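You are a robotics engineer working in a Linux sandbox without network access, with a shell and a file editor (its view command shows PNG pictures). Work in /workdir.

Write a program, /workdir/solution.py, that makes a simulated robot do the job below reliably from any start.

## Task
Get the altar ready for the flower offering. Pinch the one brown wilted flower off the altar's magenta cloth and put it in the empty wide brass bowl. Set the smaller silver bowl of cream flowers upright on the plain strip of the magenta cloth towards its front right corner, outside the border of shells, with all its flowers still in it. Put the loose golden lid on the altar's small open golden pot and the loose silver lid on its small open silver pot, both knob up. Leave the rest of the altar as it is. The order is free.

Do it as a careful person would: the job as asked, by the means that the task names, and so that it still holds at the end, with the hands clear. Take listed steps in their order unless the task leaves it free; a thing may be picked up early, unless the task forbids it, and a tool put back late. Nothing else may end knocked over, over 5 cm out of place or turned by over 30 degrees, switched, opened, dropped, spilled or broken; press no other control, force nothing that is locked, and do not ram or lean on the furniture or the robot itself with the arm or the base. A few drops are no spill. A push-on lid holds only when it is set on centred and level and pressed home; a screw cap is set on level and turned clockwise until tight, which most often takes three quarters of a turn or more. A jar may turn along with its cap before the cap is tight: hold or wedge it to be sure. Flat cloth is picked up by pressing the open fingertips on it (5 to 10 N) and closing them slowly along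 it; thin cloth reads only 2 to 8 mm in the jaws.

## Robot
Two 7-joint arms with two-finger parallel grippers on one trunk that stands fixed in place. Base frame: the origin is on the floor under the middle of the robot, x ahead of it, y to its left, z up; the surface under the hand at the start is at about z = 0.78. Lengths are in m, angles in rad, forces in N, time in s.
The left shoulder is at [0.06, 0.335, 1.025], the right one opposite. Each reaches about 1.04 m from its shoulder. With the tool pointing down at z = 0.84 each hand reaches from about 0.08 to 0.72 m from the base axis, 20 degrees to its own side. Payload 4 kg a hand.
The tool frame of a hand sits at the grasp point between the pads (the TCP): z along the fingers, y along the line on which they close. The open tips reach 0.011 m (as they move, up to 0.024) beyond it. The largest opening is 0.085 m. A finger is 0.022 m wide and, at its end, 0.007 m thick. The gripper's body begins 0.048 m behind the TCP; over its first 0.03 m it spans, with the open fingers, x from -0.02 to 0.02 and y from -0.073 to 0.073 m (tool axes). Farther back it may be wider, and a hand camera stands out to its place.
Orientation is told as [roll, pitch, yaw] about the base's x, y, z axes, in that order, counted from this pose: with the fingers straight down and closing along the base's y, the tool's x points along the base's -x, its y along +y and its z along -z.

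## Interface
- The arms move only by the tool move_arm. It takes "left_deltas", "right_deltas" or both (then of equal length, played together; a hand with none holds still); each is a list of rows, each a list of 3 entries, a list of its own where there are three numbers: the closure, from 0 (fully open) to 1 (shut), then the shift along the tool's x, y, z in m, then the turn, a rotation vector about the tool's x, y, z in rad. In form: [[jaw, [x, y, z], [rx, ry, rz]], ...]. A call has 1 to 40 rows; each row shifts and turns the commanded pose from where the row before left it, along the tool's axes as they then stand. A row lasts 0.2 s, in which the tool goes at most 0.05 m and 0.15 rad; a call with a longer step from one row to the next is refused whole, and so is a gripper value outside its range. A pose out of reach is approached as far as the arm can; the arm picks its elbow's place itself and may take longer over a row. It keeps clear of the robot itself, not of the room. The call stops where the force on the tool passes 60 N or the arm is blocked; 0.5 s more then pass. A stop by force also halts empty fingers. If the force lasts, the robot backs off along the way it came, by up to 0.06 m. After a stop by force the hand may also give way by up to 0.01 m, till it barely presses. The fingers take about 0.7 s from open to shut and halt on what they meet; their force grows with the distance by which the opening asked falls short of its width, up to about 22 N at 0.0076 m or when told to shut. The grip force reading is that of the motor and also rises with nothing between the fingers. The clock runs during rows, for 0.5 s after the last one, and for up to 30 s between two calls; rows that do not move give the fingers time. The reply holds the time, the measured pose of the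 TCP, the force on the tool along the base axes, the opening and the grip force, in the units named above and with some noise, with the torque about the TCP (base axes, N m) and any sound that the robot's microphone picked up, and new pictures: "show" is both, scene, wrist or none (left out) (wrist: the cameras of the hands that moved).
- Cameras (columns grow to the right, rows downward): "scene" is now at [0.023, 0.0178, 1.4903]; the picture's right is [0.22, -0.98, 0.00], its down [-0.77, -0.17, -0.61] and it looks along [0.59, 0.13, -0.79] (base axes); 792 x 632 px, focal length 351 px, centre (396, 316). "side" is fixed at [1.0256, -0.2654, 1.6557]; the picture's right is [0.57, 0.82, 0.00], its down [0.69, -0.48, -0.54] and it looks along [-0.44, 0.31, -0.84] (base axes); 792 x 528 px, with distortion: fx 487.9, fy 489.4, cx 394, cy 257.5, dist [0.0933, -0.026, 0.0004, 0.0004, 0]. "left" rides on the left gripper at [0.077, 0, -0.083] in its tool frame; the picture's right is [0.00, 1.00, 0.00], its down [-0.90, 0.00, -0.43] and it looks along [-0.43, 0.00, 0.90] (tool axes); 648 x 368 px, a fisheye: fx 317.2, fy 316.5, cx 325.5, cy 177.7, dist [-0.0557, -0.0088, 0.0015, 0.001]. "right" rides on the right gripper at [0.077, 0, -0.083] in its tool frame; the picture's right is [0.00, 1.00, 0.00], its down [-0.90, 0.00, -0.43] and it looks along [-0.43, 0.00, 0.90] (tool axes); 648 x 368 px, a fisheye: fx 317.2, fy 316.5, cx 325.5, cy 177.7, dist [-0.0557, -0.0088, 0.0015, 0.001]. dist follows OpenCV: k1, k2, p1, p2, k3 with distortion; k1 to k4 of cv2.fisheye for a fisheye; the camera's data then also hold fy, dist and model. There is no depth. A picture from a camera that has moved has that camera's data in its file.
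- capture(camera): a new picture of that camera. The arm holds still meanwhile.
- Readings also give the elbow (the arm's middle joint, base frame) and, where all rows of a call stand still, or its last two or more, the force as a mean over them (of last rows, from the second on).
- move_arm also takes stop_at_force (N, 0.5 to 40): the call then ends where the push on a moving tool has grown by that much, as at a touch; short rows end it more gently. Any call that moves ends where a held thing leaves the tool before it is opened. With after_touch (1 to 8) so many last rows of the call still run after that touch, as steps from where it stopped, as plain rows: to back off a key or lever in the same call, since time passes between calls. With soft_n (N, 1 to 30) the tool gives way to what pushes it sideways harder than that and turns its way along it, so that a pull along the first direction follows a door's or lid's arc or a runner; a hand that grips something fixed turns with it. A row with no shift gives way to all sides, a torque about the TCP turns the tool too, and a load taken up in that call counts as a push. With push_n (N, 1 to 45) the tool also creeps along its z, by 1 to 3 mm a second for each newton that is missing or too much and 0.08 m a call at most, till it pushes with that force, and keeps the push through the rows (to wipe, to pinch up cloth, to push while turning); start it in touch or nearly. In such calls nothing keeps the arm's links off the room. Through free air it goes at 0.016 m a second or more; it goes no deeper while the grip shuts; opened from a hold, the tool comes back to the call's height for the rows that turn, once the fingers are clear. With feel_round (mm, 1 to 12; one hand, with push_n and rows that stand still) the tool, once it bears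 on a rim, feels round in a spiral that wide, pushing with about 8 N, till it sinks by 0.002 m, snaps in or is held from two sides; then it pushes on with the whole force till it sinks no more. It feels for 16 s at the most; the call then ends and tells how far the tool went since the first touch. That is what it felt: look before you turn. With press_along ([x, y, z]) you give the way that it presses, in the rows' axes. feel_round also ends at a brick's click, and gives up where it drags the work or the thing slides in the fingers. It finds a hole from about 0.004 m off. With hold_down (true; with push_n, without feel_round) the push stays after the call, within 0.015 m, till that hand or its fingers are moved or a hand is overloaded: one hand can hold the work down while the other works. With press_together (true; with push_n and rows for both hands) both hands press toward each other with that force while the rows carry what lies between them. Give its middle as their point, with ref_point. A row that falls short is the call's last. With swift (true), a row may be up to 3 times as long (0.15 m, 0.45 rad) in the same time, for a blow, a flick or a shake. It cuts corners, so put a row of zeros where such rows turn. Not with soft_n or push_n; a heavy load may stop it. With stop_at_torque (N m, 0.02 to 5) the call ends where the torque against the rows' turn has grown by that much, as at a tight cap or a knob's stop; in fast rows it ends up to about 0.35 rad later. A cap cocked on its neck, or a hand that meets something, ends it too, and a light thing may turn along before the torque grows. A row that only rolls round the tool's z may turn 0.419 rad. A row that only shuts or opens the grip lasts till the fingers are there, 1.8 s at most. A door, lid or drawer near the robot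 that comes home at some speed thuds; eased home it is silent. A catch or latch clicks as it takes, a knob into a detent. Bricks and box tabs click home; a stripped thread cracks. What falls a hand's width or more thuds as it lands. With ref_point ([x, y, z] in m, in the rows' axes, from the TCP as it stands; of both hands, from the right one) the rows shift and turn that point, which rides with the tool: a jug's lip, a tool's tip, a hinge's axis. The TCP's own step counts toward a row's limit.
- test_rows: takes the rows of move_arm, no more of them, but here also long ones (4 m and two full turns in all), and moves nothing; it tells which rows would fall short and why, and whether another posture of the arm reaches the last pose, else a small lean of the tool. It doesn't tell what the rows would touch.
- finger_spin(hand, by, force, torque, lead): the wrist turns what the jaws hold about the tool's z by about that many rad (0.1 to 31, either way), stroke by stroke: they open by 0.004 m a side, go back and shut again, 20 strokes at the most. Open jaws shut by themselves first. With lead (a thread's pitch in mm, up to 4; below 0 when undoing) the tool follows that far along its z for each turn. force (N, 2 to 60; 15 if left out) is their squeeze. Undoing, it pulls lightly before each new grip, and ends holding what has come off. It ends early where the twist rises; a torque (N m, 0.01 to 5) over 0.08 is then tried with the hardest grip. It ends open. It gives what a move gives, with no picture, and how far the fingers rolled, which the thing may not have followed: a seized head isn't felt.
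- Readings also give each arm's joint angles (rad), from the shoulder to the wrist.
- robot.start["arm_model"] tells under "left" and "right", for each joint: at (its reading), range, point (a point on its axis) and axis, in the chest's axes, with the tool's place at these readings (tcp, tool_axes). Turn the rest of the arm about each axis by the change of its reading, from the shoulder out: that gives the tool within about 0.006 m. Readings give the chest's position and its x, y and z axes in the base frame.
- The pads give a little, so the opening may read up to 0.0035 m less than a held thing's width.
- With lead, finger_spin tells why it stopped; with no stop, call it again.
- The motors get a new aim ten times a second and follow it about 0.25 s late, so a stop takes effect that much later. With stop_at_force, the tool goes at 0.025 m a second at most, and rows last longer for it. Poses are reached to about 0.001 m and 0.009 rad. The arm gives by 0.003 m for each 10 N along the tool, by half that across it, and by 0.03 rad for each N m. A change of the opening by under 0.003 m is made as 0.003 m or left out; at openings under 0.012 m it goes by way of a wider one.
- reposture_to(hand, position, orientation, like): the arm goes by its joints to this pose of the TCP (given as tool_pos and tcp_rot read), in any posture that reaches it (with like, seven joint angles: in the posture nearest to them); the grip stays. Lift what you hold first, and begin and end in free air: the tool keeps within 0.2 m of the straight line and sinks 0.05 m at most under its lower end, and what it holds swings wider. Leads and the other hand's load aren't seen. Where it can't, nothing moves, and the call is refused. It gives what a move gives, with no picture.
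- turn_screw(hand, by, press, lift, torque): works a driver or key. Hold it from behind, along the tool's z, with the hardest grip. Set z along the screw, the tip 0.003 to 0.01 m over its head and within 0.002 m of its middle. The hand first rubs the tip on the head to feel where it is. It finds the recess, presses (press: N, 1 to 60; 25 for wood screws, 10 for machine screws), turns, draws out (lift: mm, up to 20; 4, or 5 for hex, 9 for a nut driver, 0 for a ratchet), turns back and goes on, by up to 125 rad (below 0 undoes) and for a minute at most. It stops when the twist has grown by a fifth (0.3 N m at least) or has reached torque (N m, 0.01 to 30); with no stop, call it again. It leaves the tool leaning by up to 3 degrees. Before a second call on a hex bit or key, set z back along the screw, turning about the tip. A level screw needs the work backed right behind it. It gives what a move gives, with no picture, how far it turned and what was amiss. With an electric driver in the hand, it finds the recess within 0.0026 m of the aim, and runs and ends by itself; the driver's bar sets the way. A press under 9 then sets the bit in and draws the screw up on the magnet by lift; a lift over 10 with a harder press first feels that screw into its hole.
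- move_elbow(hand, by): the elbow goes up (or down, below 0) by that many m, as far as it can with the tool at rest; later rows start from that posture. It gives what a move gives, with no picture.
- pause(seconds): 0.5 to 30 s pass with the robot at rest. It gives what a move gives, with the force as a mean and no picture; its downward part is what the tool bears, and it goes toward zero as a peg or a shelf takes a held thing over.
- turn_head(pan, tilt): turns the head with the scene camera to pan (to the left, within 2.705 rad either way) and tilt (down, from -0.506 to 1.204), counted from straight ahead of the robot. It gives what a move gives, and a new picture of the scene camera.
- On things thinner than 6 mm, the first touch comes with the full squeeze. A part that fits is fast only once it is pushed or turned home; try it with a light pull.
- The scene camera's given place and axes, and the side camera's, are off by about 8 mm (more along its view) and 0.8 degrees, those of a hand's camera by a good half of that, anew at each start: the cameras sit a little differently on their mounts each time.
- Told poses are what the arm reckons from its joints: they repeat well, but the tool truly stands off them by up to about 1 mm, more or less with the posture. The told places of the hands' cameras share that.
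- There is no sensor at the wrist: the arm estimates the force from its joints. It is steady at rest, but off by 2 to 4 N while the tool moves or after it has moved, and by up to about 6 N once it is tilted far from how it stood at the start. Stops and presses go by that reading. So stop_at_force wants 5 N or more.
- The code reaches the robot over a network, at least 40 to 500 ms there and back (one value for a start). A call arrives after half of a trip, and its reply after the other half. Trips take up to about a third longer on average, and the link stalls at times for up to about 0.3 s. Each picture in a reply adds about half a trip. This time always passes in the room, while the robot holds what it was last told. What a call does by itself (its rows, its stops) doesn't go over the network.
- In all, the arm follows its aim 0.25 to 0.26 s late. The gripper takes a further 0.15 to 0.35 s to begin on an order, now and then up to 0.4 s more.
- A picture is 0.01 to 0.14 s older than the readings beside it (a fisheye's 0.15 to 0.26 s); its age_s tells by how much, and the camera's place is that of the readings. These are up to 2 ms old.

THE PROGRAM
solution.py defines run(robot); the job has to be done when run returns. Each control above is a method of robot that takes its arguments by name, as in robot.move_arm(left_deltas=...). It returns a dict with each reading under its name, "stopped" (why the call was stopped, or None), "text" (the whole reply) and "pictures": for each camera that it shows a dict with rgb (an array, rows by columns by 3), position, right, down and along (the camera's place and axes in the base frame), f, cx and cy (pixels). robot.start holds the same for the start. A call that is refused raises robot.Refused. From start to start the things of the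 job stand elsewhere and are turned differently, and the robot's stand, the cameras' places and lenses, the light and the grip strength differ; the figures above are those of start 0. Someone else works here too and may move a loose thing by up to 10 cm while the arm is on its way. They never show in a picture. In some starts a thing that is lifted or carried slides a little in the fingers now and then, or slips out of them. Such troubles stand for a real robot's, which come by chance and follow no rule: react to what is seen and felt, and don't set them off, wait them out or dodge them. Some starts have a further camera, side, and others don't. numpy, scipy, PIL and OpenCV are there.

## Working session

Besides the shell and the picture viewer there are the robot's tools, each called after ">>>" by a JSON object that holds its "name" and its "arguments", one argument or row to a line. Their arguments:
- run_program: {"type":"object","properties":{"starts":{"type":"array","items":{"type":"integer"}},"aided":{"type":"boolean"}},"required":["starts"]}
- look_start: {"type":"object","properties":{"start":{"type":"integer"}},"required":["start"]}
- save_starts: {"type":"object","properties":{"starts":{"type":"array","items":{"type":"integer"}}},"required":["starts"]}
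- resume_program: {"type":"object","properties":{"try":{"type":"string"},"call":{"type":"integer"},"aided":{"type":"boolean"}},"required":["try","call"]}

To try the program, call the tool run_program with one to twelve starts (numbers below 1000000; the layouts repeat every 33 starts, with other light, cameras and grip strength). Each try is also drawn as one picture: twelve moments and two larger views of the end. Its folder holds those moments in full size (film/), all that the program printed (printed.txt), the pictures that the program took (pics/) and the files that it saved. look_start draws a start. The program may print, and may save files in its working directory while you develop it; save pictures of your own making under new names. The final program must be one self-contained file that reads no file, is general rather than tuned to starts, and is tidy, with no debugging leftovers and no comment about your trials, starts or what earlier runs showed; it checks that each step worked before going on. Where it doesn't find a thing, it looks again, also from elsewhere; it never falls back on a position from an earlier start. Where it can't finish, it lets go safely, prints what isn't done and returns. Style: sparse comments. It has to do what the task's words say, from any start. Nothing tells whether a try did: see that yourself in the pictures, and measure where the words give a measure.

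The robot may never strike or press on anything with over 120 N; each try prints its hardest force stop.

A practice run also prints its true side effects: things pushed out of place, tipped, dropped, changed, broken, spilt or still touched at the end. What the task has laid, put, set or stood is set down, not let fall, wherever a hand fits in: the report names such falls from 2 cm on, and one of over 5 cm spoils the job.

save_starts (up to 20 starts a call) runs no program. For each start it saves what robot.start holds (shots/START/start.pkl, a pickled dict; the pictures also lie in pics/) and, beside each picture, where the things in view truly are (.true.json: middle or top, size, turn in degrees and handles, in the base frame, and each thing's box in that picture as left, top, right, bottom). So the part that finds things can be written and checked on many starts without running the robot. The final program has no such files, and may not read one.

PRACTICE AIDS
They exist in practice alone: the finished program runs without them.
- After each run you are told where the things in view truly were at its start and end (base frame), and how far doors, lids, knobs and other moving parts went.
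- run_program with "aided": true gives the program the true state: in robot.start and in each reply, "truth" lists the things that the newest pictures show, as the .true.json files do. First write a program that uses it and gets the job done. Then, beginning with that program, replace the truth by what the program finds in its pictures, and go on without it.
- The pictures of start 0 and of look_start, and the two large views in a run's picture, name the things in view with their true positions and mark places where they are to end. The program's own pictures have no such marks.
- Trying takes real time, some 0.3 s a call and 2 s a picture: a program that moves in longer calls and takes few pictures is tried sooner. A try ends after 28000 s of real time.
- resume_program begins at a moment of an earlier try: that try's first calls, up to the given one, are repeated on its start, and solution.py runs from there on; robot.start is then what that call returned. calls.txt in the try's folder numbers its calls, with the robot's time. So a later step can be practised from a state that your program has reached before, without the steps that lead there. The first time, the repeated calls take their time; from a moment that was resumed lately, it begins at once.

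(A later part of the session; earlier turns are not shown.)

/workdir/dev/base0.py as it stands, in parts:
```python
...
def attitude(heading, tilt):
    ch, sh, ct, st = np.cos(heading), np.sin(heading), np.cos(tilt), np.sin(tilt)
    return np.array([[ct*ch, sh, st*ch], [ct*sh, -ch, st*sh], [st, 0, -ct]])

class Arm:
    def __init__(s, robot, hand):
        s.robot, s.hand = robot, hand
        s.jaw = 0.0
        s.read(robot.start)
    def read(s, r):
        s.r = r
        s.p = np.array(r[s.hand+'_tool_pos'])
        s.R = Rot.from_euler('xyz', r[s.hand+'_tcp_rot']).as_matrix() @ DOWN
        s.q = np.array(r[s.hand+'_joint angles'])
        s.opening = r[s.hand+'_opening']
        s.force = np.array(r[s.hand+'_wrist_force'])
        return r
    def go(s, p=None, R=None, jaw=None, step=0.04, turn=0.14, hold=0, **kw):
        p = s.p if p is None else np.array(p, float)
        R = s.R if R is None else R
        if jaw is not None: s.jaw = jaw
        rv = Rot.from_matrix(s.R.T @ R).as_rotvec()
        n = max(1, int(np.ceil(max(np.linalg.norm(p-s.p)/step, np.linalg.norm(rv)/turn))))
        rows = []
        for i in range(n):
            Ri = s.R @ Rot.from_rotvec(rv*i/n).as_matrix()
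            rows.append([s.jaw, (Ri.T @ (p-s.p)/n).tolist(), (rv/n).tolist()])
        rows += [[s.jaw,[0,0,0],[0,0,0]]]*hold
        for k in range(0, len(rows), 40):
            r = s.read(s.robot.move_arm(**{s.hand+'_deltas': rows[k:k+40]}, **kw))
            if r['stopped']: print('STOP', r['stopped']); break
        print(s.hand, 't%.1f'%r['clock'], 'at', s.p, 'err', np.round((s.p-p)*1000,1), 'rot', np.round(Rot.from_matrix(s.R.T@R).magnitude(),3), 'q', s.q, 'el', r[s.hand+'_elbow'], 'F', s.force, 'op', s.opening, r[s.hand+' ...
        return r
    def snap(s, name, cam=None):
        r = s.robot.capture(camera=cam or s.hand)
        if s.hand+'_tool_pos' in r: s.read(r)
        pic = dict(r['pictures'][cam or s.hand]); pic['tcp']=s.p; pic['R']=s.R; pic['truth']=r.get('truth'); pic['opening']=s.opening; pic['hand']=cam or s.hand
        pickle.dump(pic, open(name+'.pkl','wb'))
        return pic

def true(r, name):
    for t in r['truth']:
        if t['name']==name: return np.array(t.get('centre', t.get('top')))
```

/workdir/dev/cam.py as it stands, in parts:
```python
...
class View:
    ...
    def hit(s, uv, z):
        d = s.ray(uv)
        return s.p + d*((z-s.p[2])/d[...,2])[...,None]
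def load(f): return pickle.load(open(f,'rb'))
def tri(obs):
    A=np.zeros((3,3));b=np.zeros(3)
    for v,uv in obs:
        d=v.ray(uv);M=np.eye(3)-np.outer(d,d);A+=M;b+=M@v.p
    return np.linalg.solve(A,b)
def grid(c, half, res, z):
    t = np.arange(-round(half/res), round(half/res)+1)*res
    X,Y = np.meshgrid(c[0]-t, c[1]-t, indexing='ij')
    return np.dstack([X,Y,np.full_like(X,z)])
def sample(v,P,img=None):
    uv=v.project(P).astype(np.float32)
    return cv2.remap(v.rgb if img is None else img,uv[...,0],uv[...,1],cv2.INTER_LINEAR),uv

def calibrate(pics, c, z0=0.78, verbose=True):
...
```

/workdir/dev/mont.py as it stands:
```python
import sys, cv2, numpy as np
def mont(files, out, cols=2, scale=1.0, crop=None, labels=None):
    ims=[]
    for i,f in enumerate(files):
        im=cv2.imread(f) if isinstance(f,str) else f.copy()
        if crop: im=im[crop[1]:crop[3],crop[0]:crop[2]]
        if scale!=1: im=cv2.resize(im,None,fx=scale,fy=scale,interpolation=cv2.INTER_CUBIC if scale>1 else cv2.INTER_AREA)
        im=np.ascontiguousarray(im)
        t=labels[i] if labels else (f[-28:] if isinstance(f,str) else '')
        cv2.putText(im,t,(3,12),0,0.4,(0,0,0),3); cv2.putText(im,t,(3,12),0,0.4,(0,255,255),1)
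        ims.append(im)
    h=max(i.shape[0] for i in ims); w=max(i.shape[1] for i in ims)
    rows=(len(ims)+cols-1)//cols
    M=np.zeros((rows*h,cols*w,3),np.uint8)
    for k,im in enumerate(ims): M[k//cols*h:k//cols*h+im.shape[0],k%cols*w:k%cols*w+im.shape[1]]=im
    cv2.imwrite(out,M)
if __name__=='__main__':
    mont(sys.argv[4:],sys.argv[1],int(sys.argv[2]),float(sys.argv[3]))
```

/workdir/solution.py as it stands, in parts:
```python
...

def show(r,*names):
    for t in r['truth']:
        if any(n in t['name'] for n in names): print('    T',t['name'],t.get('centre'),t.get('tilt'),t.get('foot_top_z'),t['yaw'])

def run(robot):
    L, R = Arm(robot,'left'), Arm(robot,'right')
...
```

```bash
cd /workdir; cat > dev/zoom.py <<'E'
import cv2,numpy as np
def zoom(rgb,x0,y0,w,h,s,step=10):
    im=cv2.resize(np.ascontiguousarray(rgb[y0:y0+h,x0:x0+w,::-1]),None,fx=s,fy=s,interpolation=cv2.INTER_CUBIC)
    for x in range((x0//step+1)*step,x0+w,step):
        X=int((x-x0+.5)*s); cv2.putText(im,str(x),(X-10,im.shape[0]-3),0,0.33,(0,255,0),1)
        for y in range((y0//step+1)*step,y0+h,step): cv2.circle(im,(X,int((y-y0+.5)*s)),1,(0,255,0),-1)
    for y in range((y0//step+1)*step,y0+h,step): cv2.putText(im,str(y),(0,int((y-y0+.5)*s)+3),0,0.33,(0,255,0),1)
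    return im
E
python3 - <<'E'
import sys; sys.path.insert(0,'dev')
from cam import *; from mont import mont; from zoom import zoom
x=np.load('dev/fix0.npy')[:6]
d='runs/003_start0/'
xr=calibrate([load(d+k+'.pkl') for k in('r0','sb0','bb0')]+[load('shots/0/start.pkl')['pictures']['right']],(0.5,-0.1))[:6]
np.save('dev/fix0r.npy',xr)
V={k:View(load(d+k+'.pkl'),x) for k in ('l0','l1','l2','gp1','sp1','sp2','gl1','gl2','sl0')}
T=lambda X,Y:((X%713)/1.1,(Y%405)/1.1)
print('stick1 top',tri([(V['l1'],T(109,891)),(V['l2'],T(800,1103))]))
print('stick2 top',tri([(V['l1'],T(158,874)),(V['l2'],T(848,1074)),(V['gp1'],T(63,1359)),(V['sp2'],T(791,1462))]))
print('stick base',tri([(V['l1'],T(200,965)),(V['gp1'],T(167,1487))]))
print('wall foot',tri([(V['l0'],T(199,161)),(V['sl0'],T(880,452))]), V['l2'].hit(T(862,975),0.78))
print('lamp end',tri([(V['l0'],T(254,160)),(V['sl0'],T(960,445))]))
print('burner rim',tri([(V['l2'],T(996,976)),(V['sp2'],T(1048,1303))]))
print('skirt',V['l0'].hit(T(281,68),0.785),V['gl1'].hit(T(1100,100),0.785))
r0=View(load(d+'r0.pkl'),xr)
print('rack',[np.round(r0.hit(T(*u),1.015),3) for u in ((530,275),(540,150),(560,112),(600,115),(560,291))])
ims=[zoom(V['l2'].rgb,220,110,80,80,5),zoom(V['sp2'].rgb,260,20,80,80,5),zoom(V['sp1'].rgb,260,80,80,80,5)]
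# side profiles of the held lids, in mm
d='runs/004_start0/'
for n,t in(('gl',0.35),('sl',0.55)):
  for j in (0,1):
    p=load(d+n+'s%d.pkl'%j); v=View(p,xr)
    tr=[a for a in p['truth'] if ('golden' if n=='gl' else 'silver') in a['name'] and 'lid' in a['name']][0]
    c=np.array(tr['centre']); c[2]=tr['foot_top_z'][0]; print(tr, 'elev',np.degrees(np.arcsin((v.p-c)[2]/np.linalg.norm(v.p-c))))
    u=np.cross(c-v.p,[0,0,1]);u/=np.linalg.norm(u)
    a,b=np.meshgrid(np.arange(-200,200)/8000,np.arange(360,-40,-1)/8000)
    im=np.ascontiguousarray(sample(v,c+a[...,None]*u+b[...,None]*[0,0,1])[0][...,::-1])
    for i in range(0,400,40):
        for k in range(0,400,40): cv2.circle(im,(i,k),1,(0,200,0) if i!=200 and k!=360 else (0,0,255),-1)
    ims.append(im)
mont(ims,'/tmp/a.png',4)
E
```

```text
[(1, 0, 21), (2, 0, 109), (2, 1, 11), (3, 0, 108), (3, 1, 2), (3, 2, 51)] [ 4.3  1.  -4.7  2.9  0.7  6.7  0. ] med 0.396809365852846 inl 0.8772504091653028
stick1 top [0.84899532 0.3241516  0.95518666]
stick2 top [0.86778949 0.27911681 0.92976018]
stick base [0.81506365 0.2815198  0.80905272]
wall foot [0.57859829 0.35297547 0.7797923 ] [1.0434436  0.34703633 0.78      ]
lamp end [0.55797325 0.28902994 0.77022021]
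burner rim [0.92831142 0.1472629  0.88500304]
skirt [0.64874425 0.22721443 0.785     ] [0.67138274 0.04008947 0.785     ]
rack [array([ 0.454, -0.287,  1.015]), array([ 0.535, -0.278,  1.015]), array([ 0.565, -0.292,  1.015]), array([ 0.575, -0.332,  1.015]), array([ 0.446, -0.317,  1.015])]
{'name': 'golden turmeric pot lid', 'centre': [0.527, 0.118, 0.972], 'size': [0.045, 0.045, 0.024], 'yaw': -161.0, 'tilt': 0, 'foot_top_z': [0.96, 0.985]} elev 12.271755917377604
{'name': 'golden turmeric pot lid', 'centre': [0.527, 0.118, 0.972], 'size': [0.045, 0.045, 0.024], 'yaw': -161.0, 'tilt': 0, 'foot_top_z': [0.96, 0.985]} elev -10.56940849473656
{'name': 'silver kumkum pot lid', 'centre': [0.535, 0.122, 0.97], 'size': [0.042, 0.042, 0.039], 'yaw': 76.0, 'tilt': 1, 'foot_top_z': [0.95, 0.99]} elev 14.631297885553117
{'name': 'silver kumkum pot lid', 'centre': [0.532, 0.117, 0.97], 'size': [0.042, 0.042, 0.039], 'yaw': 76.0, 'tilt': 0, 'foot_top_z': [0.95, 0.989]} elev -6.883156335182662
```

View /tmp/a.png

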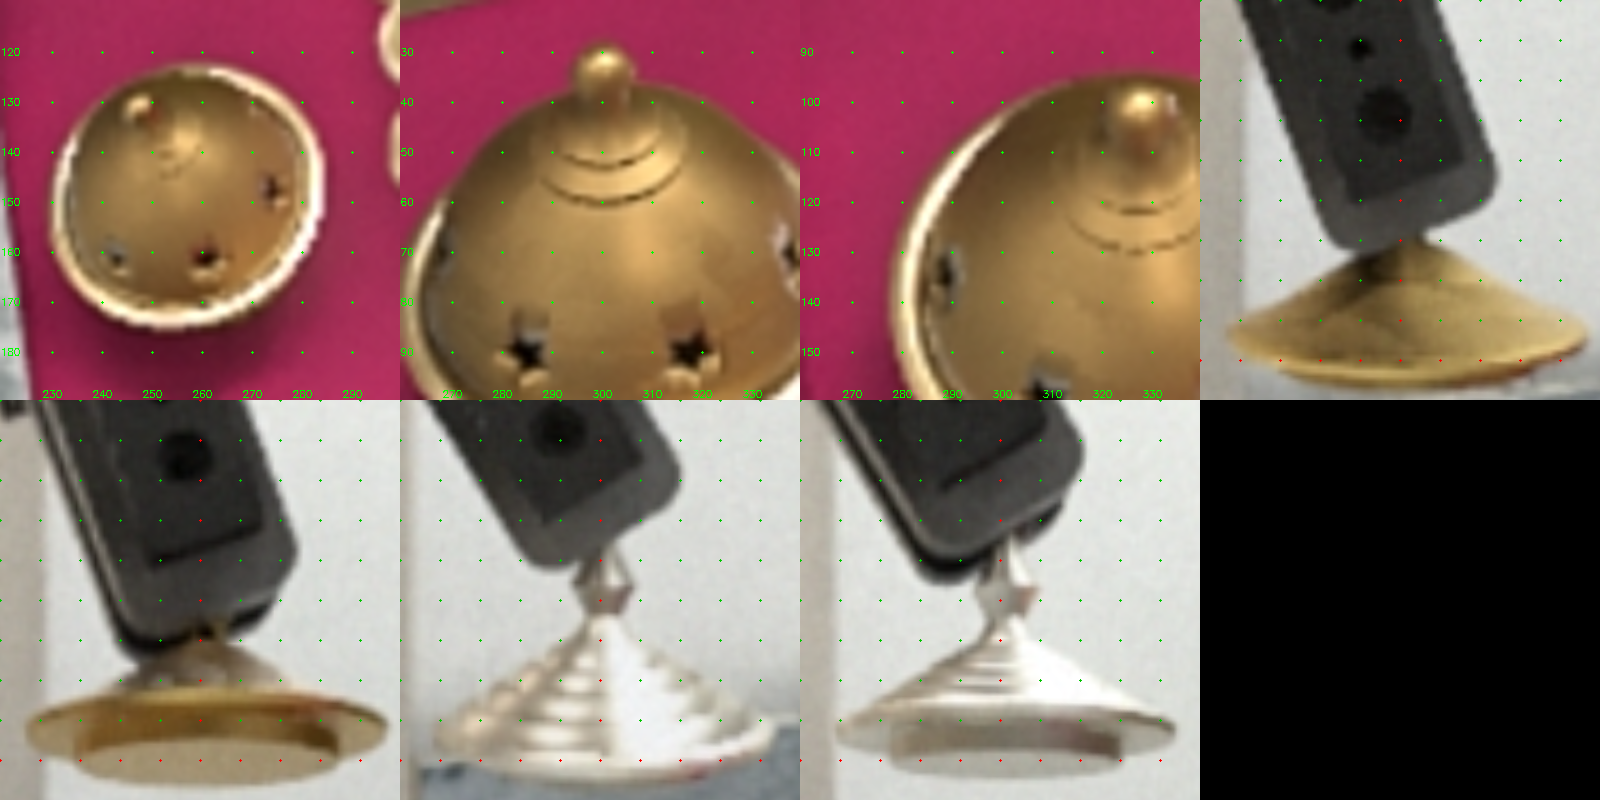

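```bash
cd /workdir; python3 - <<'E'
import sys; sys.path.insert(0,'dev')
from cam import *; from mont import mont; from zoom import zoom
x=np.load('dev/fix0.npy')[:6]; xr=np.load('dev/fix0r.npy')
d='runs/003_start0/'
V={k:View(load(d+k+'.pkl'),x) for k in ('l0','l1','l2','gp1','sp1','sp2')}
print('burner knob',tri([(V['l2'],(248,131.5)),(V['sp2'],(300.3,35)),(V['sp1'],(328,104))]))
def ortho(v,c,half,res,z,step):
    G=grid(c,half,res,z); im=np.ascontiguousarray(sample(v,G)[0][...,::-1]); k=round(step/res); n=len(G)//2
    for i in range(n%k,len(G),k):
        if res>0.0003:
          cv2.putText(im,'%.2f'%G[i,0,0],(0,i),0,0.35,(0,255,0),1); cv2.putText(im,'%.2f'%G[0,i,1],(i-12,10),0,0.35,(0,255,0),1)
        for j in range(n%k,len(G),k): cv2.circle(im,(j,i),1,(0,255,0) if i!=n and j!=n else (255,0,0),-1)
    return im
a=ortho(View(load(d+'r1.pkl'),xr),(0.85,-0.05),0.3,0.000714285,0.855,0.05)[100:760]
b=[ortho(V['gp1'],(0.76,0.149),0.04,0.00025,0.881,0.005),ortho(V['sp1'],(0.861,0.171),0.04,0.00025,0.88,0.005),ortho(View(load(d+'sb0.pkl'),xr),(0.62,-0.051),0.04,0.00025,0.815,0.005),ortho(View(load(d+'fl1.pkl'),xr),(0.72,-0.241),0.04,0.00025,0.858,0.005)]
b=np.vstack([np.hstack(b[:2]),np.hstack(b[2:])])
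cv2.imwrite('/tmp/a.png',np.hstack([a[:len(b)],b]))
E
```

```text
burner knob [0.9310619  0.14683846 0.9224149 ]
```

View /tmp/a.png

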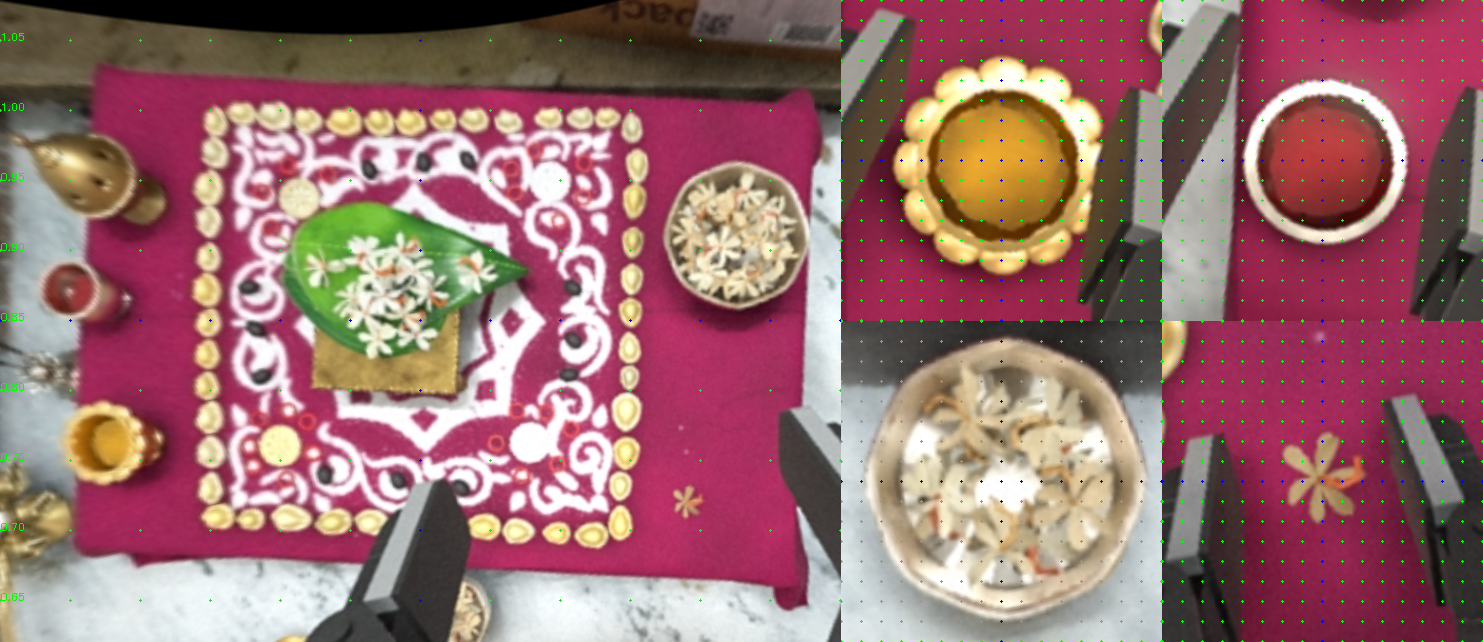

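```bash
cd /workdir; python3 - <<'E'
s=open('dev/base0.py').read()
s=s.replace("        s.read(robot.start)\n","        s.read(robot.start)\n        s.cp,s.cR=s.p,s.R\n")
a=s.index("        p = s.p if p is None"); b=s.index("        rows += [[s.jaw")
s=s[:a]+s[a:b].replace('s.p','s.cp').replace('s.R','s.cR')+"        s.cp,s.cR=p,R\n"+s[b:]
s=s.replace("print('STOP', r['stopped']); break","print('STOP', r['stopped'][:60]); s.cp,s.cR=s.p,s.R; break")
s=s.replace(", 'q', s.q, 'el', r[s.hand+'_elbow']","")
s+='''
def show(r,*names):
    for t in r['truth']:
        if any(n in t['name'] for n in names): print('    T',t['name'],t.get('centre'),t.get('tilt'),t.get('foot_top_z'),t['yaw'])
'''
open('dev/base1.py','w').write(s)
E
cat dev/base1.py > solution.py; cat >> solution.py <<'E'

def run(robot):
    L, R = Arm(robot,'left'), Arm(robot,'right')
    st = robot.start
    fl, bb, sb, goal = [true(st,n) for n in ('wilted jasmine flower','brass offering bowl','small flower bowl','magenta cloth')]
    t=robot.test_rows(right_deltas=[[0,[0,0,0.1],[0,0,0]]]); print({k:v for k,v in t.items() if k!='truth'})
    t=robot.test_rows(right_deltas=[[0,[0,0,0.1],[0,0,0]],[0,[-0.42,0,0],[0,0,0]]]); print({k:v for k,v in t.items() if k!='truth'})
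    R.go([0.4,-0.17,1.13], attitude(np.pi/2, 0))
    A=attitude(-0.1,0.12)
    R.go([0.55,-0.15,1.05], A)
    k=np.array([fl[0],fl[1],0.855+0.024])-[A[0,2]*0.024,A[1,2]*0.024,0]
    R.go(k+[0,0,0.04],A,jaw=0.62); R.go(hold=1); R.go(hold=1); R.snap('f0')
    R.go(k+[0,0,0.01],A); R.go(hold=1)
    R.go(k+[0,0,-0.006],A,step=0.001,stop_at_force=5); R.go(hold=1)
    R.go(R.cp+[0,0,0.0015]); R.snap('f1')
    show(R.go(jaw=1,hold=3),'wilt'); R.snap('f2')
    show(R.go(k+[0,0,0.03]),'wilt'); R.snap('f3')
    R.go([bb[0],bb[1],0.91]); r=R.snap('f4'); bb=true(r,'brass offering bowl')
    R.go([bb[0],bb[1],0.83])
    show(R.go([bb[0],bb[1],0.79],step=0.002,stop_at_force=5),'wilt')
    R.go(R.cp+[0,0,0.002])
    show(R.go(jaw=0.65,hold=3),'wilt')
    R.go([bb[0],bb[1],0.9]); R.snap('f5')
    A=attitude(0,0.35)
    k=np.array([sb[0],sb[1],0.812])
    R.go(k+[0,0,0.07],A,jaw=0); R.snap('b0')
    R.go(k,A,step=0.02); R.snap('b1')
    show(R.go(jaw=1,hold=3),'small','cream'); R.snap('b2')
    show(R.go(k+[0,0,0.11],step=0.02),'small','cream'); R.snap('b3')
    k=np.array([goal[0],goal[1],0.812+0.075])
    show(R.go(k+[0,0,0.035],step=0.02),'small','cream'); R.snap('b4')
    show(R.go(k+[0,0,-0.01],step=0.002,stop_at_force=5),'small','cream')
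    show(R.go(jaw=0,hold=3),'small','cream')
    show(R.go(k+[0,0,0.08]),'small','cream'); R.snap('b5')
E
```

```text
(no output)
```

>>> {"name": "run_program", "arguments": {
  "starts": [0],
  "aided": true
}}

```text
start 0: the program ran to its end; ended at 51 s after 40 calls; force stops 0; side effects: wilted flower broken; picture: runs/005_start0/film.png
truly, at the start (base frame, m): wilted jasmine flower middle [0.72, -0.241, 0.857], turned -90.0 degrees; brass offering bowl middle [0.515, -0.135, 0.802], turned -90.0 degrees; small flower bowl middle [0.62, -0.051, 0.797], turned -90.0 degrees; magenta cloth top [0.765, -0.263, 0.855], turned -92.0 degrees; golden turmeric pot lid middle [0.571, 0.09, 0.792], turned -160.0 degrees; golden turmeric pot middle [0.76, 0.149, 0.868], turned -90.0 degrees; silver kumkum pot lid middle [0.423, 0.247, 0.799], turned 128.0 degrees; silver kumkum pot middle [0.861, 0.171, 0.867], turned -124.0 degrees; white tube rack middle [0.517, -0.425, 0.9], turned -88.0 degrees; shallow white basket middle [0.517, -0.425, 0.953], turned -88.0 degrees; cowrie shell middle [0.696, -0.173, 0.86], turned 92.0 degrees; cowrie shell middle [0.698, -0.148, 0.859], turned 87.0 degrees; cowrie shell middle [0.699, -0.122, 0.86], turned -93.0 degrees; cream jasmine flower middle [0.602, -0.051, 0.808], turned -24.0 degrees; teaspoon middle [0.495, 0.035, 0.787], turned -82.0 degrees; cream jasmine flower middle [0.614, -0.069, 0.808], turned 13.0 degrees
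truly, at the end (base frame, m): wilted jasmine flower middle [0.518, -0.135, 0.787], turned -93.0 degrees; brass offering bowl middle [0.515, -0.135, 0.802], turned -90.0 degrees; small flower bowl middle [0.766, -0.262, 0.872], turned -90.0 degrees; magenta cloth top [0.765, -0.263, 0.855], turned -92.0 degrees; golden turmeric pot lid middle [0.571, 0.09, 0.792], turned -160.0 degrees; golden turmeric pot middle [0.76, 0.149, 0.868], turned -90.0 degrees; silver kumkum pot lid middle [0.423, 0.247, 0.799], turned 128.0 degrees; silver kumkum pot middle [0.861, 0.171, 0.867], turned -124.0 degrees; cream jasmine flower middle [0.748, -0.262, 0.883], turned -24.0 degrees; cream jasmine flower middle [0.76, -0.245, 0.883], turned 176.0 degrees; cream jasmine flower middle [0.76, -0.28, 0.883], turned 13.0 degrees; cream jasmine flower middle [0.782, -0.252, 0.883], turned 47.0 degrees; cream jasmine flower middle [0.78, -0.273, 0.883], turned 94.0 degrees; cream jasmine flower middle [0.75, -0.27, 0.877], turned -178.0 degrees; cream jasmine flower middle [0.759, -0.247, 0.877], turned 26.0 degrees; cream jasmine flower middle [0.774, -0.278, 0.877], turned -37.0 degrees
T cream jasmine flower [0.78, -0.273, 0.917] 0 [0.914, 0.92] 94.0
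    T cream jasmine flower [0.75, -0.269, 0.911] 0 [0.909, 0.914] -178.0
    T cream jasmine flower [0.78, -0.254, 0.911] 0 [0.909, 0.914] 160.0
STOP stopped in row 21 (right hand): the force on the tool change
right t48.1 at [ 0.7657 -0.2625  0.8874] err [ 0.7  0.5 10.4] rot 0.002 F [-1.6  1.8  1. ] op 0.0696 22.1
    T small flower bowl [0.766, -0.262, 0.872] 0 [0.854, 0.889] -90.0
    T cream jasmine flower [0.76, -0.245, 0.882] 0 [0.88, 0.885] 176.0
    T cream jasmine flower [0.748, -0.262, 0.882] 0 [0.88, 0.885] -24.0
    T cream jasmine flower [0.782, -0.252, 0.882] 0 [0.88, 0.885] 47.0
    T cream jasmine flower [0.76, -0.28, 0.882] 0 [0.88, 0.885] 13.0
    T cream jasmine flower [0.759, -0.247, 0.877] 0 [0.874, 0.88] 26.0
    T cream jasmine flower [0.78, -0.273, 0.882] 0 [0.88, 0.885] 94.0
    T cream jasmine flower [0.75, -0.27, 0.877] 0 [0.874, 0.88] -178.0
    T cream jasmine flower [0.781, -0.255, 0.877] 0 [0.874, 0.88] 160.0
right t50.0 at [ 0.7656 -0.2625  0.8876] err [-0.1  0.   0.2] rot 0.0 F [-1.6  1.7  0.3] op 0.0853 0.1
    T small flower bowl [0.766, -0.262, 0.872] 0 [0.855, 0.889] -90.0
    T cream jasmine flower [0.76, -0.245, 0.883] 0 [0.88, 0.885] 176.0
    T cream jasmine flower [0.748, -0.262, 0.883] 0 [0.88, 0.885] -24.0
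    T cream jasmine flower [0.76, -0.28, 0.883] 0 [0.88, 0.885] 13.0
    T cream jasmine flower [0.782, -0.252, 0.883] 0 [0.88, 0.885] 47.0
    T cream jasmine flower [0.759, -0.247, 0.877] 0 [0.874, 0.88] 26.0
    T cream jasmine flower [0.78, -0.273, 0.883] 0 [0.88, 0.885] 94.0
    T cream jasmine flower [0.75, -0.27, 0.877] 0 [0.874, 0.88] -178.0
    T cream jasmine flower [0.781, -0.255, 0.877] 0 [0.874, 0.88] 160.0
right t51.2 at [ 0.7641 -0.2628  0.9672] err [-0.9  0.2  0.2] rot 0.0 F [-0.3  0.8  0.9] op 0.0853 0.2
    T small flower bowl [0.766, -0.262, 0.872] 0 [0.855, 0.889] -90.0
    T cream jasmine flower [0.748, -0.262, 0.883] 0 [0.88, 0.885] -24.0
    T cream jasmine flower [0.76, -0.245, 0.883] 0 [0.88, 0.885] 176.0
    T cream jasmine flower [0.76, -0.28, 0.883] 0 [0.88, 0.885] 13.0
    T cream jasmine flower [0.782, -0.252, 0.883] 0 [0.88, 0.885] 47.0
    T cream jasmine flower [0.78, -0.273, 0.883] 0 [0.88, 0.885] 94.0
    T cream jasmine flower [0.75, -0.27, 0.877] 0 [0.874, 0.88] -178.0
    T cream jasmine flower [0.759, -0.247, 0.877] 0 [0.874, 0.88] 26.0
    T cream jasmine flower [0.774, -0.278, 0.877] 0 [0.874, 0.88] -37.0
```

```bash
cd /workdir; grep -v cream runs/005_start0/printed.txt | cut -c1-520 | head -36; python3 - <<'E'
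import sys; sys.path.insert(0,'dev')
from mont import mont; from pk import load
d='runs/005_start0/'
n=['f0','f1','f2','f3','f4','f5','b1','b3']
mont([load(d+k+'.pkl')['rgb'][128:368,185:465,::-1] for k in n],'/tmp/a.png',4,1.4,labels=n)
E
```

```text
{'stopped': None, 'text': 'every row is in reach', 'every row is in reach': '', 'pictures': {}}
{'stopped': None, 'text': 'right hand would fall short: row 2 (row 2: joint 4 at its end (1 is at the shoulder); short by 0.152 m and 0.0 rad; no clear posture reaches the last pose from here)', 'right hand would fall short': 'row 2 (row 2: joint 4 at its end (1 is at the shoulder); short by 0.152 m and 0.0 rad; no clear posture reaches the last pose from here)', 'pictures': {}}
right t3.3 at [ 0.3999 -0.1698  1.1298] err [-0.1  0.2 -0.2] rot 0.007 F [ 0.   1.3 -0.2] op 0.0853 0.0
right t6.5 at [ 0.5498 -0.1495  1.0501] err [-0.2  0.5  0.1] rot 0.002 F [-1.2  1.3 -0.5] op 0.0853 0.0
right t8.3 at [ 0.7178 -0.2411  0.9189] err [ 0.7 -0.4 -0.1] rot 0.007 F [-1.7  1.4  1.2] op 0.0321 0.2
right t9.3 at [ 0.7173 -0.2413  0.9188] err [ 0.2 -0.6 -0.2] rot 0.001 F [-1.5  1.2 -1.1] op 0.0321 0.0
right t10.4 at [ 0.7173 -0.2413  0.9188] err [ 0.2 -0.6 -0.2] rot 0.001 F [-1.5  1.2 -1.1] op 0.0321 0.0
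right t11.6 at [ 0.717  -0.2413  0.8887] err [-0.1 -0.6 -0.3] rot 0.002 F [-0.5  1.8 -0.3] op 0.0321 0.1
right t12.6 at [ 0.7171 -0.2413  0.8891] err [-0.  -0.6  0.1] rot 0.001 F [-0.4  1.9  0. ] op 0.0321 0.1
STOP stopped in row 16 (right hand): the force on the tool change
right t16.5 at [ 0.7174 -0.2412  0.8798] err [ 0.3 -0.5  6.8] rot 0.001 F [0.1 0.3 0.8] op 0.0321 0.2
right t17.5 at [ 0.7175 -0.2412  0.8798] err [0.1 0.  0. ] rot 0.0 F [0.2 0.3 0.1] op 0.0321 0.1
right t18.3 at [ 0.7173 -0.2412  0.881 ] err [-0.1  0.  -0.3] rot 0.0 F [-0.4  1.9 -0.2] op 0.0321 0.0
right t20.4 at [ 0.7173 -0.2412  0.881 ] err [-0.1  0.  -0.3] rot 0.0 F [-0.4  1.9 -0.3] op 0.0153 22.0
    T wilted jasmine flower [0.72, -0.241, 0.857] 0 [0.854, 0.86] -90.0
right t21.4 at [ 0.7172 -0.2404  0.9082] err [ 0.1  0.3 -0.8] rot 0.002 F [ 0.   1.2 -1.5] op 0.0153 21.6
    T wilted jasmine flower [0.72, -0.241, 0.884] 0 [0.882, 0.887] -90.0
right t23.5 at [ 0.5142 -0.1352  0.9095] err [-0.8 -0.2 -0.5] rot 0.003 F [-0.3 -0.1 -0.3] op 0.0153 22.1
right t24.9 at [ 0.5147 -0.1353  0.8294] err [-0.3 -0.3 -0.6] rot 0.001 F [-0.4  0.9 -1.2] op 0.0153 21.8
STOP stopped in row 12 (right hand): the force on the tool change
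right t27.9 at [ 0.5146 -0.1353  0.8104] err [-0.4 -0.3 20.4] rot 0.002 F [-0.8  0.9  0.3] op 0.0153 21.7
    T wilted jasmine flower [0.517, -0.136, 0.787] 0 [0.784, 0.79] -90.0
right t28.8 at [ 0.5148 -0.1351  0.8126] err [0.2 0.2 0.2] rot 0.001 F [ 0.3  0.7 -0.1] op 0.0153 21.9
right t30.6 at [ 0.5149 -0.1351  0.8126] err [0.3 0.2 0.2] rot 0.001 F [0.4 0.7 0. ] op 0.03 0.1
    T wilted jasmine flower [0.518, -0.135, 0.787] 0 [0.784, 0.79] -93.0
right t32.0 at [ 0.5155 -0.1353  0.9006] err [ 0.5 -0.3  0.6] rot 0.003 F [-0.3  2.3 -1.8] op 0.03 0.1
right t33.8 at [ 0.6208 -0.0505  0.8818] err [ 0.8  0.5 -0.2] rot 0.002 F [-1.1 -0.3  1.5] op 0.0848 0.1
right t35.4 at [ 0.6208 -0.051   0.8126] err [0.8 0.  0.6] rot 0.002 F [-1.7 -0.1  0.7] op 0.0848 0.1
right t37.6 at [ 0.6207 -0.051   0.8129] err [0.7 0.  0.9] rot 0.002 F [-1.7 -0.3  3. ] op 0.0696 21.7
    T small flower bowl [0.621, -0.051, 0.797] 0 [0.78, 0.815] -90.0
right t39.7 at [ 0.62   -0.0511  0.9228] err [ 0.  -0.1  0.8] rot 0.002 F [-0.9  1.  -1.9] op 0.0696 22.2
    T small flower bowl [0.62, -0.051, 0.907] 0 [0.89, 0.924] -90.0
right t43.1 at [ 0.7655 -0.2623  0.9219] err [ 0.5  0.7 -0.1] rot 0.003 F [-2.4  0.7 -0.3] op 0.0696 21.7
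    T small flower bowl [0.766, -0.262, 0.906] 0 [0.889, 0.924] -90.0
STOP stopped in row 21 (right hand): the force on the tool change
right t48.1 at [ 0.7657 -0.2625  0.8874] err [ 0.7  0.5 10.4] rot 0.002 F [-1.6  1.8  1. ] op 0.0696 22.1
```

View /tmp/a.png

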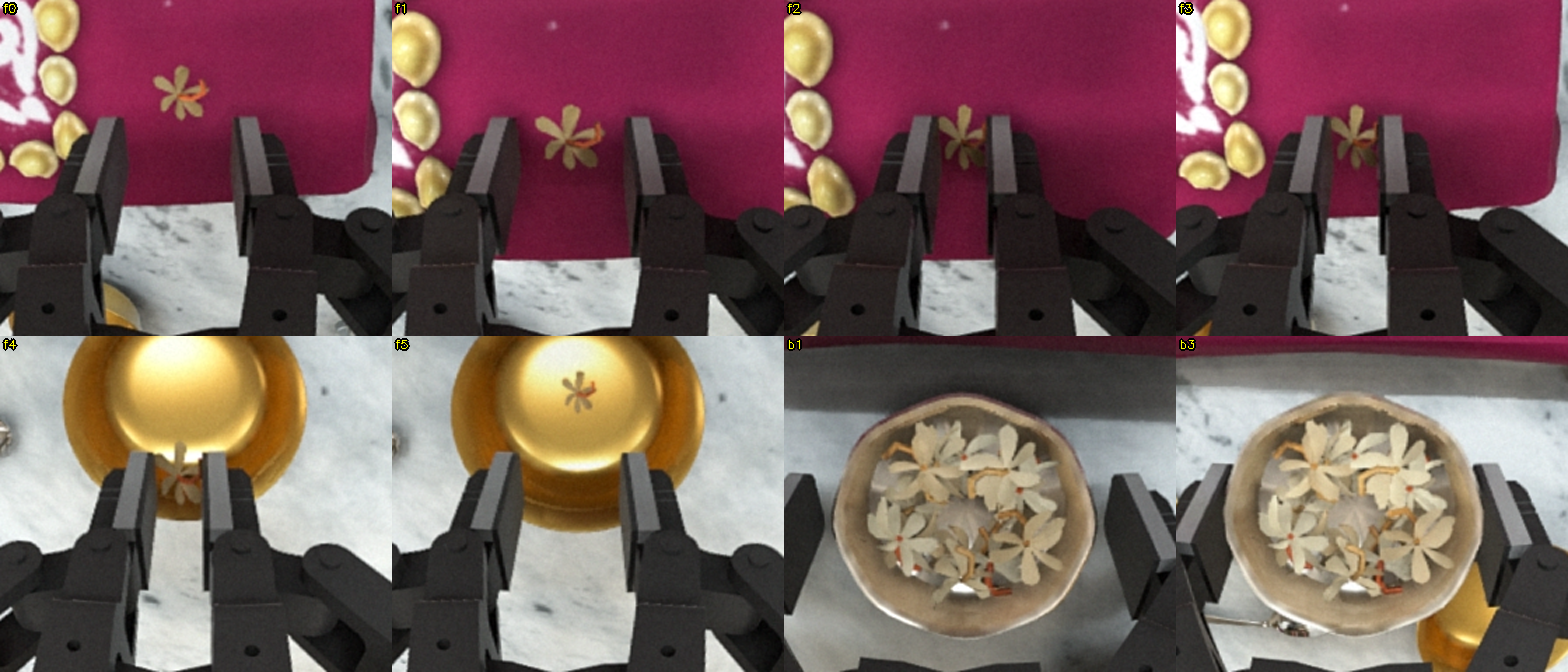

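```bash
cd /workdir; sed -n 10,16p runs/005_start0/calls.txt; cat dev/base1.py > solution.py; cat >> solution.py <<'E'

def run(robot):
    R = Arm(robot,'right')
    k=R.p.copy()
    for w in (0.021,0.020,0.019,0.018):
        R.go(jaw=1-w/0.085,hold=3)
        r=R.go(k+[0,0,0.01]); print([t for t in r['truth'] if 'wilt' in t['name']])
        R.go(k)
        R.go(jaw=1-0.027/0.085,hold=3)
E
```

```text
10 12.6 s move_arm
11 16.5 s move_arm
12 17.5 s move_arm
13 18.3 s move_arm
14 18.4 s capture
15 20.4 s move_arm
16 20.5 s capture
```

>>> {"name": "resume_program", "arguments": {
  "try": "005_start0",
  "call": 14,
  "aided": true
}}

```text
start 0: the program ran to its end; ended at 40 s after 16 calls; force stops 0; side effects: none; picture: runs/006_start0/film.png
truly, at the start (base frame, m): wilted jasmine flower middle [0.72, -0.241, 0.857], turned -90.0 degrees; brass offering bowl middle [0.515, -0.135, 0.802], turned -90.0 degrees; small flower bowl middle [0.62, -0.051, 0.797], turned -90.0 degrees; magenta cloth top [0.765, -0.263, 0.855], turned -92.0 degrees; golden turmeric pot lid middle [0.571, 0.09, 0.792], turned -160.0 degrees; golden turmeric pot middle [0.76, 0.149, 0.868], turned -90.0 degrees; silver kumkum pot lid middle [0.423, 0.247, 0.799], turned 128.0 degrees; silver kumkum pot middle [0.861, 0.171, 0.867], turned -124.0 degrees; white tube rack middle [0.517, -0.425, 0.9], turned -88.0 degrees; shallow white basket middle [0.517, -0.425, 0.953], turned -88.0 degrees; cowrie shell middle [0.696, -0.173, 0.86], turned 92.0 degrees; cowrie shell middle [0.698, -0.148, 0.859], turned 87.0 degrees; cowrie shell middle [0.699, -0.122, 0.86], turned -93.0 degrees; cream jasmine flower middle [0.602, -0.051, 0.808], turned -24.0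 degrees; teaspoon middle [0.495, 0.035, 0.787], turned -82.0 degrees; cream jasmine flower middle [0.614, -0.069, 0.808], turned 13.0 degrees
truly, at the end (base frame, m): wilted jasmine flower middle [0.72, -0.241, 0.857], turned -91.0 degrees; brass offering bowl middle [0.515, -0.135, 0.802], turned -90.0 degrees; small flower bowl middle [0.62, -0.051, 0.797], turned -90.0 degrees; magenta cloth top [0.765, -0.263, 0.855], turned -92.0 degrees; golden turmeric pot lid middle [0.571, 0.09, 0.792], turned -160.0 degrees; golden turmeric pot middle [0.76, 0.149, 0.868], turned -90.0 degrees; silver kumkum pot lid middle [0.423, 0.247, 0.799], turned 128.0 degrees; silver kumkum pot middle [0.861, 0.171, 0.867], turned -124.0 degrees; cowrie shell middle [0.706, -0.193, 0.86], turned -1.0 degrees; cowrie shell middle [0.731, -0.193, 0.859], turned 177.0 degrees; cowrie shell middle [0.754, -0.197, 0.86], turned 176.0 degrees; cowrie shell middle [0.696, -0.173, 0.86], turned 92.0 degrees; cowrie shell middle [0.783, -0.197, 0.861], turned 177.0 degrees; cowrie shell middle [0.698, -0.148, 0.859], turned 87.0 degrees; tiny red bangle middle [0.746, -0.149, 0.856], turned -59.0 degrees; tiny red bangle middle [0.771, -0.158, 0.856], turned -93.0 degrees
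right t20.4 at [ 0.7173 -0.241   0.8809] err [0. 0. 0.] rot 0.0 F [-0.4  1.9 -0.4] op 0.0211 0.0
right t21.2 at [ 0.7171 -0.2411  0.8908] err [-0.2 -0.1 -0.1] rot 0.0 F [-0.6  0.2 -0.9] op 0.0211 0.0
[{'name': 'wilted jasmine flower', 'centre': [0.72, -0.241, 0.858], 'size': [0.02, 0.02, 0.006], 'yaw': -90.0, 'tilt': 1, 'foot_top_z': [0.855, 0.861]}]
right t22.0 at [ 0.7171 -0.2411  0.8813] err [-0.2 -0.1  0.4] rot 0.002 F [0.  1.5 0. ] op 0.0211 0.0
right t23.9 at [ 0.7171 -0.2411  0.8811] err [-0.2 -0.1  0.2] rot 0.002 F [-0.4  1.2  0.2] op 0.0272 0.0
right t25.7 at [ 0.7171 -0.2411  0.8811] err [-0.2 -0.1  0.2] rot 0.002 F [-0.3  1.1  0.2] op 0.02 0.1
right t26.5 at [ 0.7168 -0.2409  0.8907] err [-0.5  0.1 -0.2] rot 0.002 F [-0.5 -0.5 -1.6] op 0.02 0.0
[{'name': 'wilted jasmine flower', 'centre': [0.72, -0.241, 0.858], 'size': [0.02, 0.02, 0.006], 'yaw': -90.0, 'tilt': 1, 'foot_top_z': [0.855, 0.86]}]
right t27.4 at [ 0.7175 -0.2411  0.8818] err [ 0.2 -0.1  0.9] rot 0.002 F [-0.3  0.5 -0.5] op 0.02 0.1
right t29.2 at [ 0.7171 -0.241   0.8809] err [-0.2  0.   0. ] rot 0.002 F [1.1 0.9 0.1] op 0.0272 0.1
right t31.0 at [ 0.717  -0.241   0.8809] err [-0.3  0.   0. ] rot 0.002 F [1.1 0.9 0.1] op 0.0196 1.0
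right t31.9 at [ 0.7167 -0.2412  0.8907] err [-0.6 -0.2 -0.2] rot 0.002 F [-0.7  2.2 -1.9] op 0.0196 0.7
[{'name': 'wilted jasmine flower', 'centre': [0.719, -0.241, 0.867], 'size': [0.02, 0.02, 0.006], 'yaw': -90.0, 'tilt': 0, 'foot_top_z': [0.864, 0.87]}]
right t32.8 at [ 0.7174 -0.2408  0.8805] err [ 0.1  0.2 -0.4] rot 0.002 F [-0.5  0.8  0.8] op 0.0196 0.9
right t34.5 at [ 0.7174 -0.2408  0.8806] err [ 0.1  0.2 -0.3] rot 0.002 F [-0.8  0.8  0.1] op 0.0267 0.1
right t36.3 at [ 0.7174 -0.2408  0.8807] err [ 0.1  0.2 -0.2] rot 0.002 F [-0.8  0.8  0.1] op 0.0196 2.6
right t37.1 at [ 0.7173 -0.2409  0.8911] err [0.  0.1 0.2] rot 0.002 F [ 0.8  1.  -1. ] op 0.0196 2.2
[{'name': 'wilted jasmine flower', 'centre': [0.72, -0.241, 0.869], 'size': [0.02, 0.02, 0.006], 'yaw': -91.0, 'tilt': 5, 'foot_top_z': [0.865, 0.872]}]
right t38.0 at [ 0.7165 -0.2409  0.8812] err [-0.8  0.1  0.3] rot 0.004 F [ 1.3  0.6 -0.5] op 0.0196 2.8
right t39.6 at [ 0.7173 -0.2407  0.8814] err [0.  0.3 0.5] rot 0.004 F [-0.7  0.9 -0.3] op 0.0272 0.2
```

```bash
cd /workdir; cat dev/base1.py > solution.py; cat >> solution.py <<'E'

def run(robot):
    R = Arm(robot,'right')
    k=R.p.copy()
    for w in (0.017,0.016):
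        R.go(jaw=1-w/0.085,hold=3)
        r=R.go(k+[0,0,0.01],hold=20); show(r,'wilt')
        R.go(k)
        R.go(jaw=1-0.027/0.085,hold=3)
E
```

```text
(no output)
```

>>> {"name": "resume_program", "arguments": {
  "try": "005_start0",
  "call": 14,
  "aided": true
}}

```text
start 0: the program ran to its end; ended at 37 s after 8 calls; force stops 0; side effects: none; picture: runs/007_start0/film.png
truly, at the start (base frame, m): wilted jasmine flower middle [0.72, -0.241, 0.857], turned -90.0 degrees; brass offering bowl middle [0.515, -0.135, 0.802], turned -90.0 degrees; small flower bowl middle [0.62, -0.051, 0.797], turned -90.0 degrees; magenta cloth top [0.765, -0.263, 0.855], turned -92.0 degrees; golden turmeric pot lid middle [0.571, 0.09, 0.792], turned -160.0 degrees; golden turmeric pot middle [0.76, 0.149, 0.868], turned -90.0 degrees; silver kumkum pot lid middle [0.423, 0.247, 0.799], turned 128.0 degrees; silver kumkum pot middle [0.861, 0.171, 0.867], turned -124.0 degrees; white tube rack middle [0.517, -0.425, 0.9], turned -88.0 degrees; shallow white basket middle [0.517, -0.425, 0.953], turned -88.0 degrees; cowrie shell middle [0.696, -0.173, 0.86], turned 92.0 degrees; cowrie shell middle [0.698, -0.148, 0.859], turned 87.0 degrees; cowrie shell middle [0.699, -0.122, 0.86], turned -93.0 degrees; cream jasmine flower middle [0.602, -0.051, 0.808], turned -24.0 degrees; teaspoon middle [0.495, 0.035, 0.787], turned -82.0 degrees; cream jasmine flower middle [0.614, -0.069, 0.808], turned 13.0 degrees
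truly, at the end (base frame, m): wilted jasmine flower middle [0.719, -0.241, 0.857], turned -91.0 degrees; brass offering bowl middle [0.515, -0.135, 0.802], turned -90.0 degrees; small flower bowl middle [0.62, -0.051, 0.797], turned -90.0 degrees; magenta cloth top [0.765, -0.263, 0.855], turned -92.0 degrees; golden turmeric pot lid middle [0.571, 0.09, 0.792], turned -160.0 degrees; golden turmeric pot middle [0.76, 0.149, 0.868], turned -90.0 degrees; silver kumkum pot lid middle [0.423, 0.247, 0.799], turned 128.0 degrees; silver kumkum pot middle [0.861, 0.171, 0.867], turned -124.0 degrees; cowrie shell middle [0.706, -0.193, 0.86], turned -1.0 degrees; cowrie shell middle [0.731, -0.193, 0.859], turned 177.0 degrees; cowrie shell middle [0.754, -0.197, 0.86], turned 176.0 degrees; cowrie shell middle [0.696, -0.173, 0.86], turned 92.0 degrees; cowrie shell middle [0.783, -0.197, 0.861], turned 177.0 degrees; cowrie shell middle [0.698, -0.148, 0.859], turned 87.0 degrees; tiny red bangle middle [0.746, -0.149, 0.856], turned -59.0 degrees; tiny red bangle middle [0.771, -0.158, 0.856], turned -93.0 degrees
right t20.4 at [ 0.7174 -0.2412  0.8811] err [0. 0. 0.] rot 0.0 F [-0.4  1.8 -0.3] op 0.0192 3.6
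right t25.2 at [ 0.7172 -0.2411  0.8911] err [-0.2  0.1  0. ] rot 0.0 F [-0.7  0.2 -0.5] op 0.0192 3.7
    T wilted jasmine flower [0.72, -0.241, 0.867] 0 [0.865, 0.87] -91.0
right t26.0 at [ 0.7172 -0.2411  0.8816] err [-0.2  0.1  0.5] rot 0.002 F [ 0.1  0.6 -0.4] op 0.0192 3.4
right t27.9 at [ 0.7171 -0.2411  0.8815] err [-0.3  0.1  0.4] rot 0.002 F [-0.1  0.6 -0.3] op 0.0267 0.0
right t29.7 at [ 0.7172 -0.2411  0.8815] err [-0.2  0.1  0.4] rot 0.002 F [-0.1  0.5 -0.4] op 0.0188 5.8
right t34.5 at [ 0.7167 -0.2411  0.8908] err [-0.7  0.1 -0.3] rot 0.002 F [-1.2  0.5 -0.7] op 0.0188 5.4
    T wilted jasmine flower [0.719, -0.241, 0.867] 0 [0.864, 0.87] -91.0
right t35.3 at [ 0.7169 -0.241   0.8816] err [-0.5  0.2  0.5] rot 0.002 F [-1.1  0.6  0.1] op 0.0188 5.7
right t37.2 at [ 0.7167 -0.2411  0.8811] err [-0.7  0.1  0. ] rot 0.002 F [-1.3  0.8  1.1] op 0.0272 0.1
```

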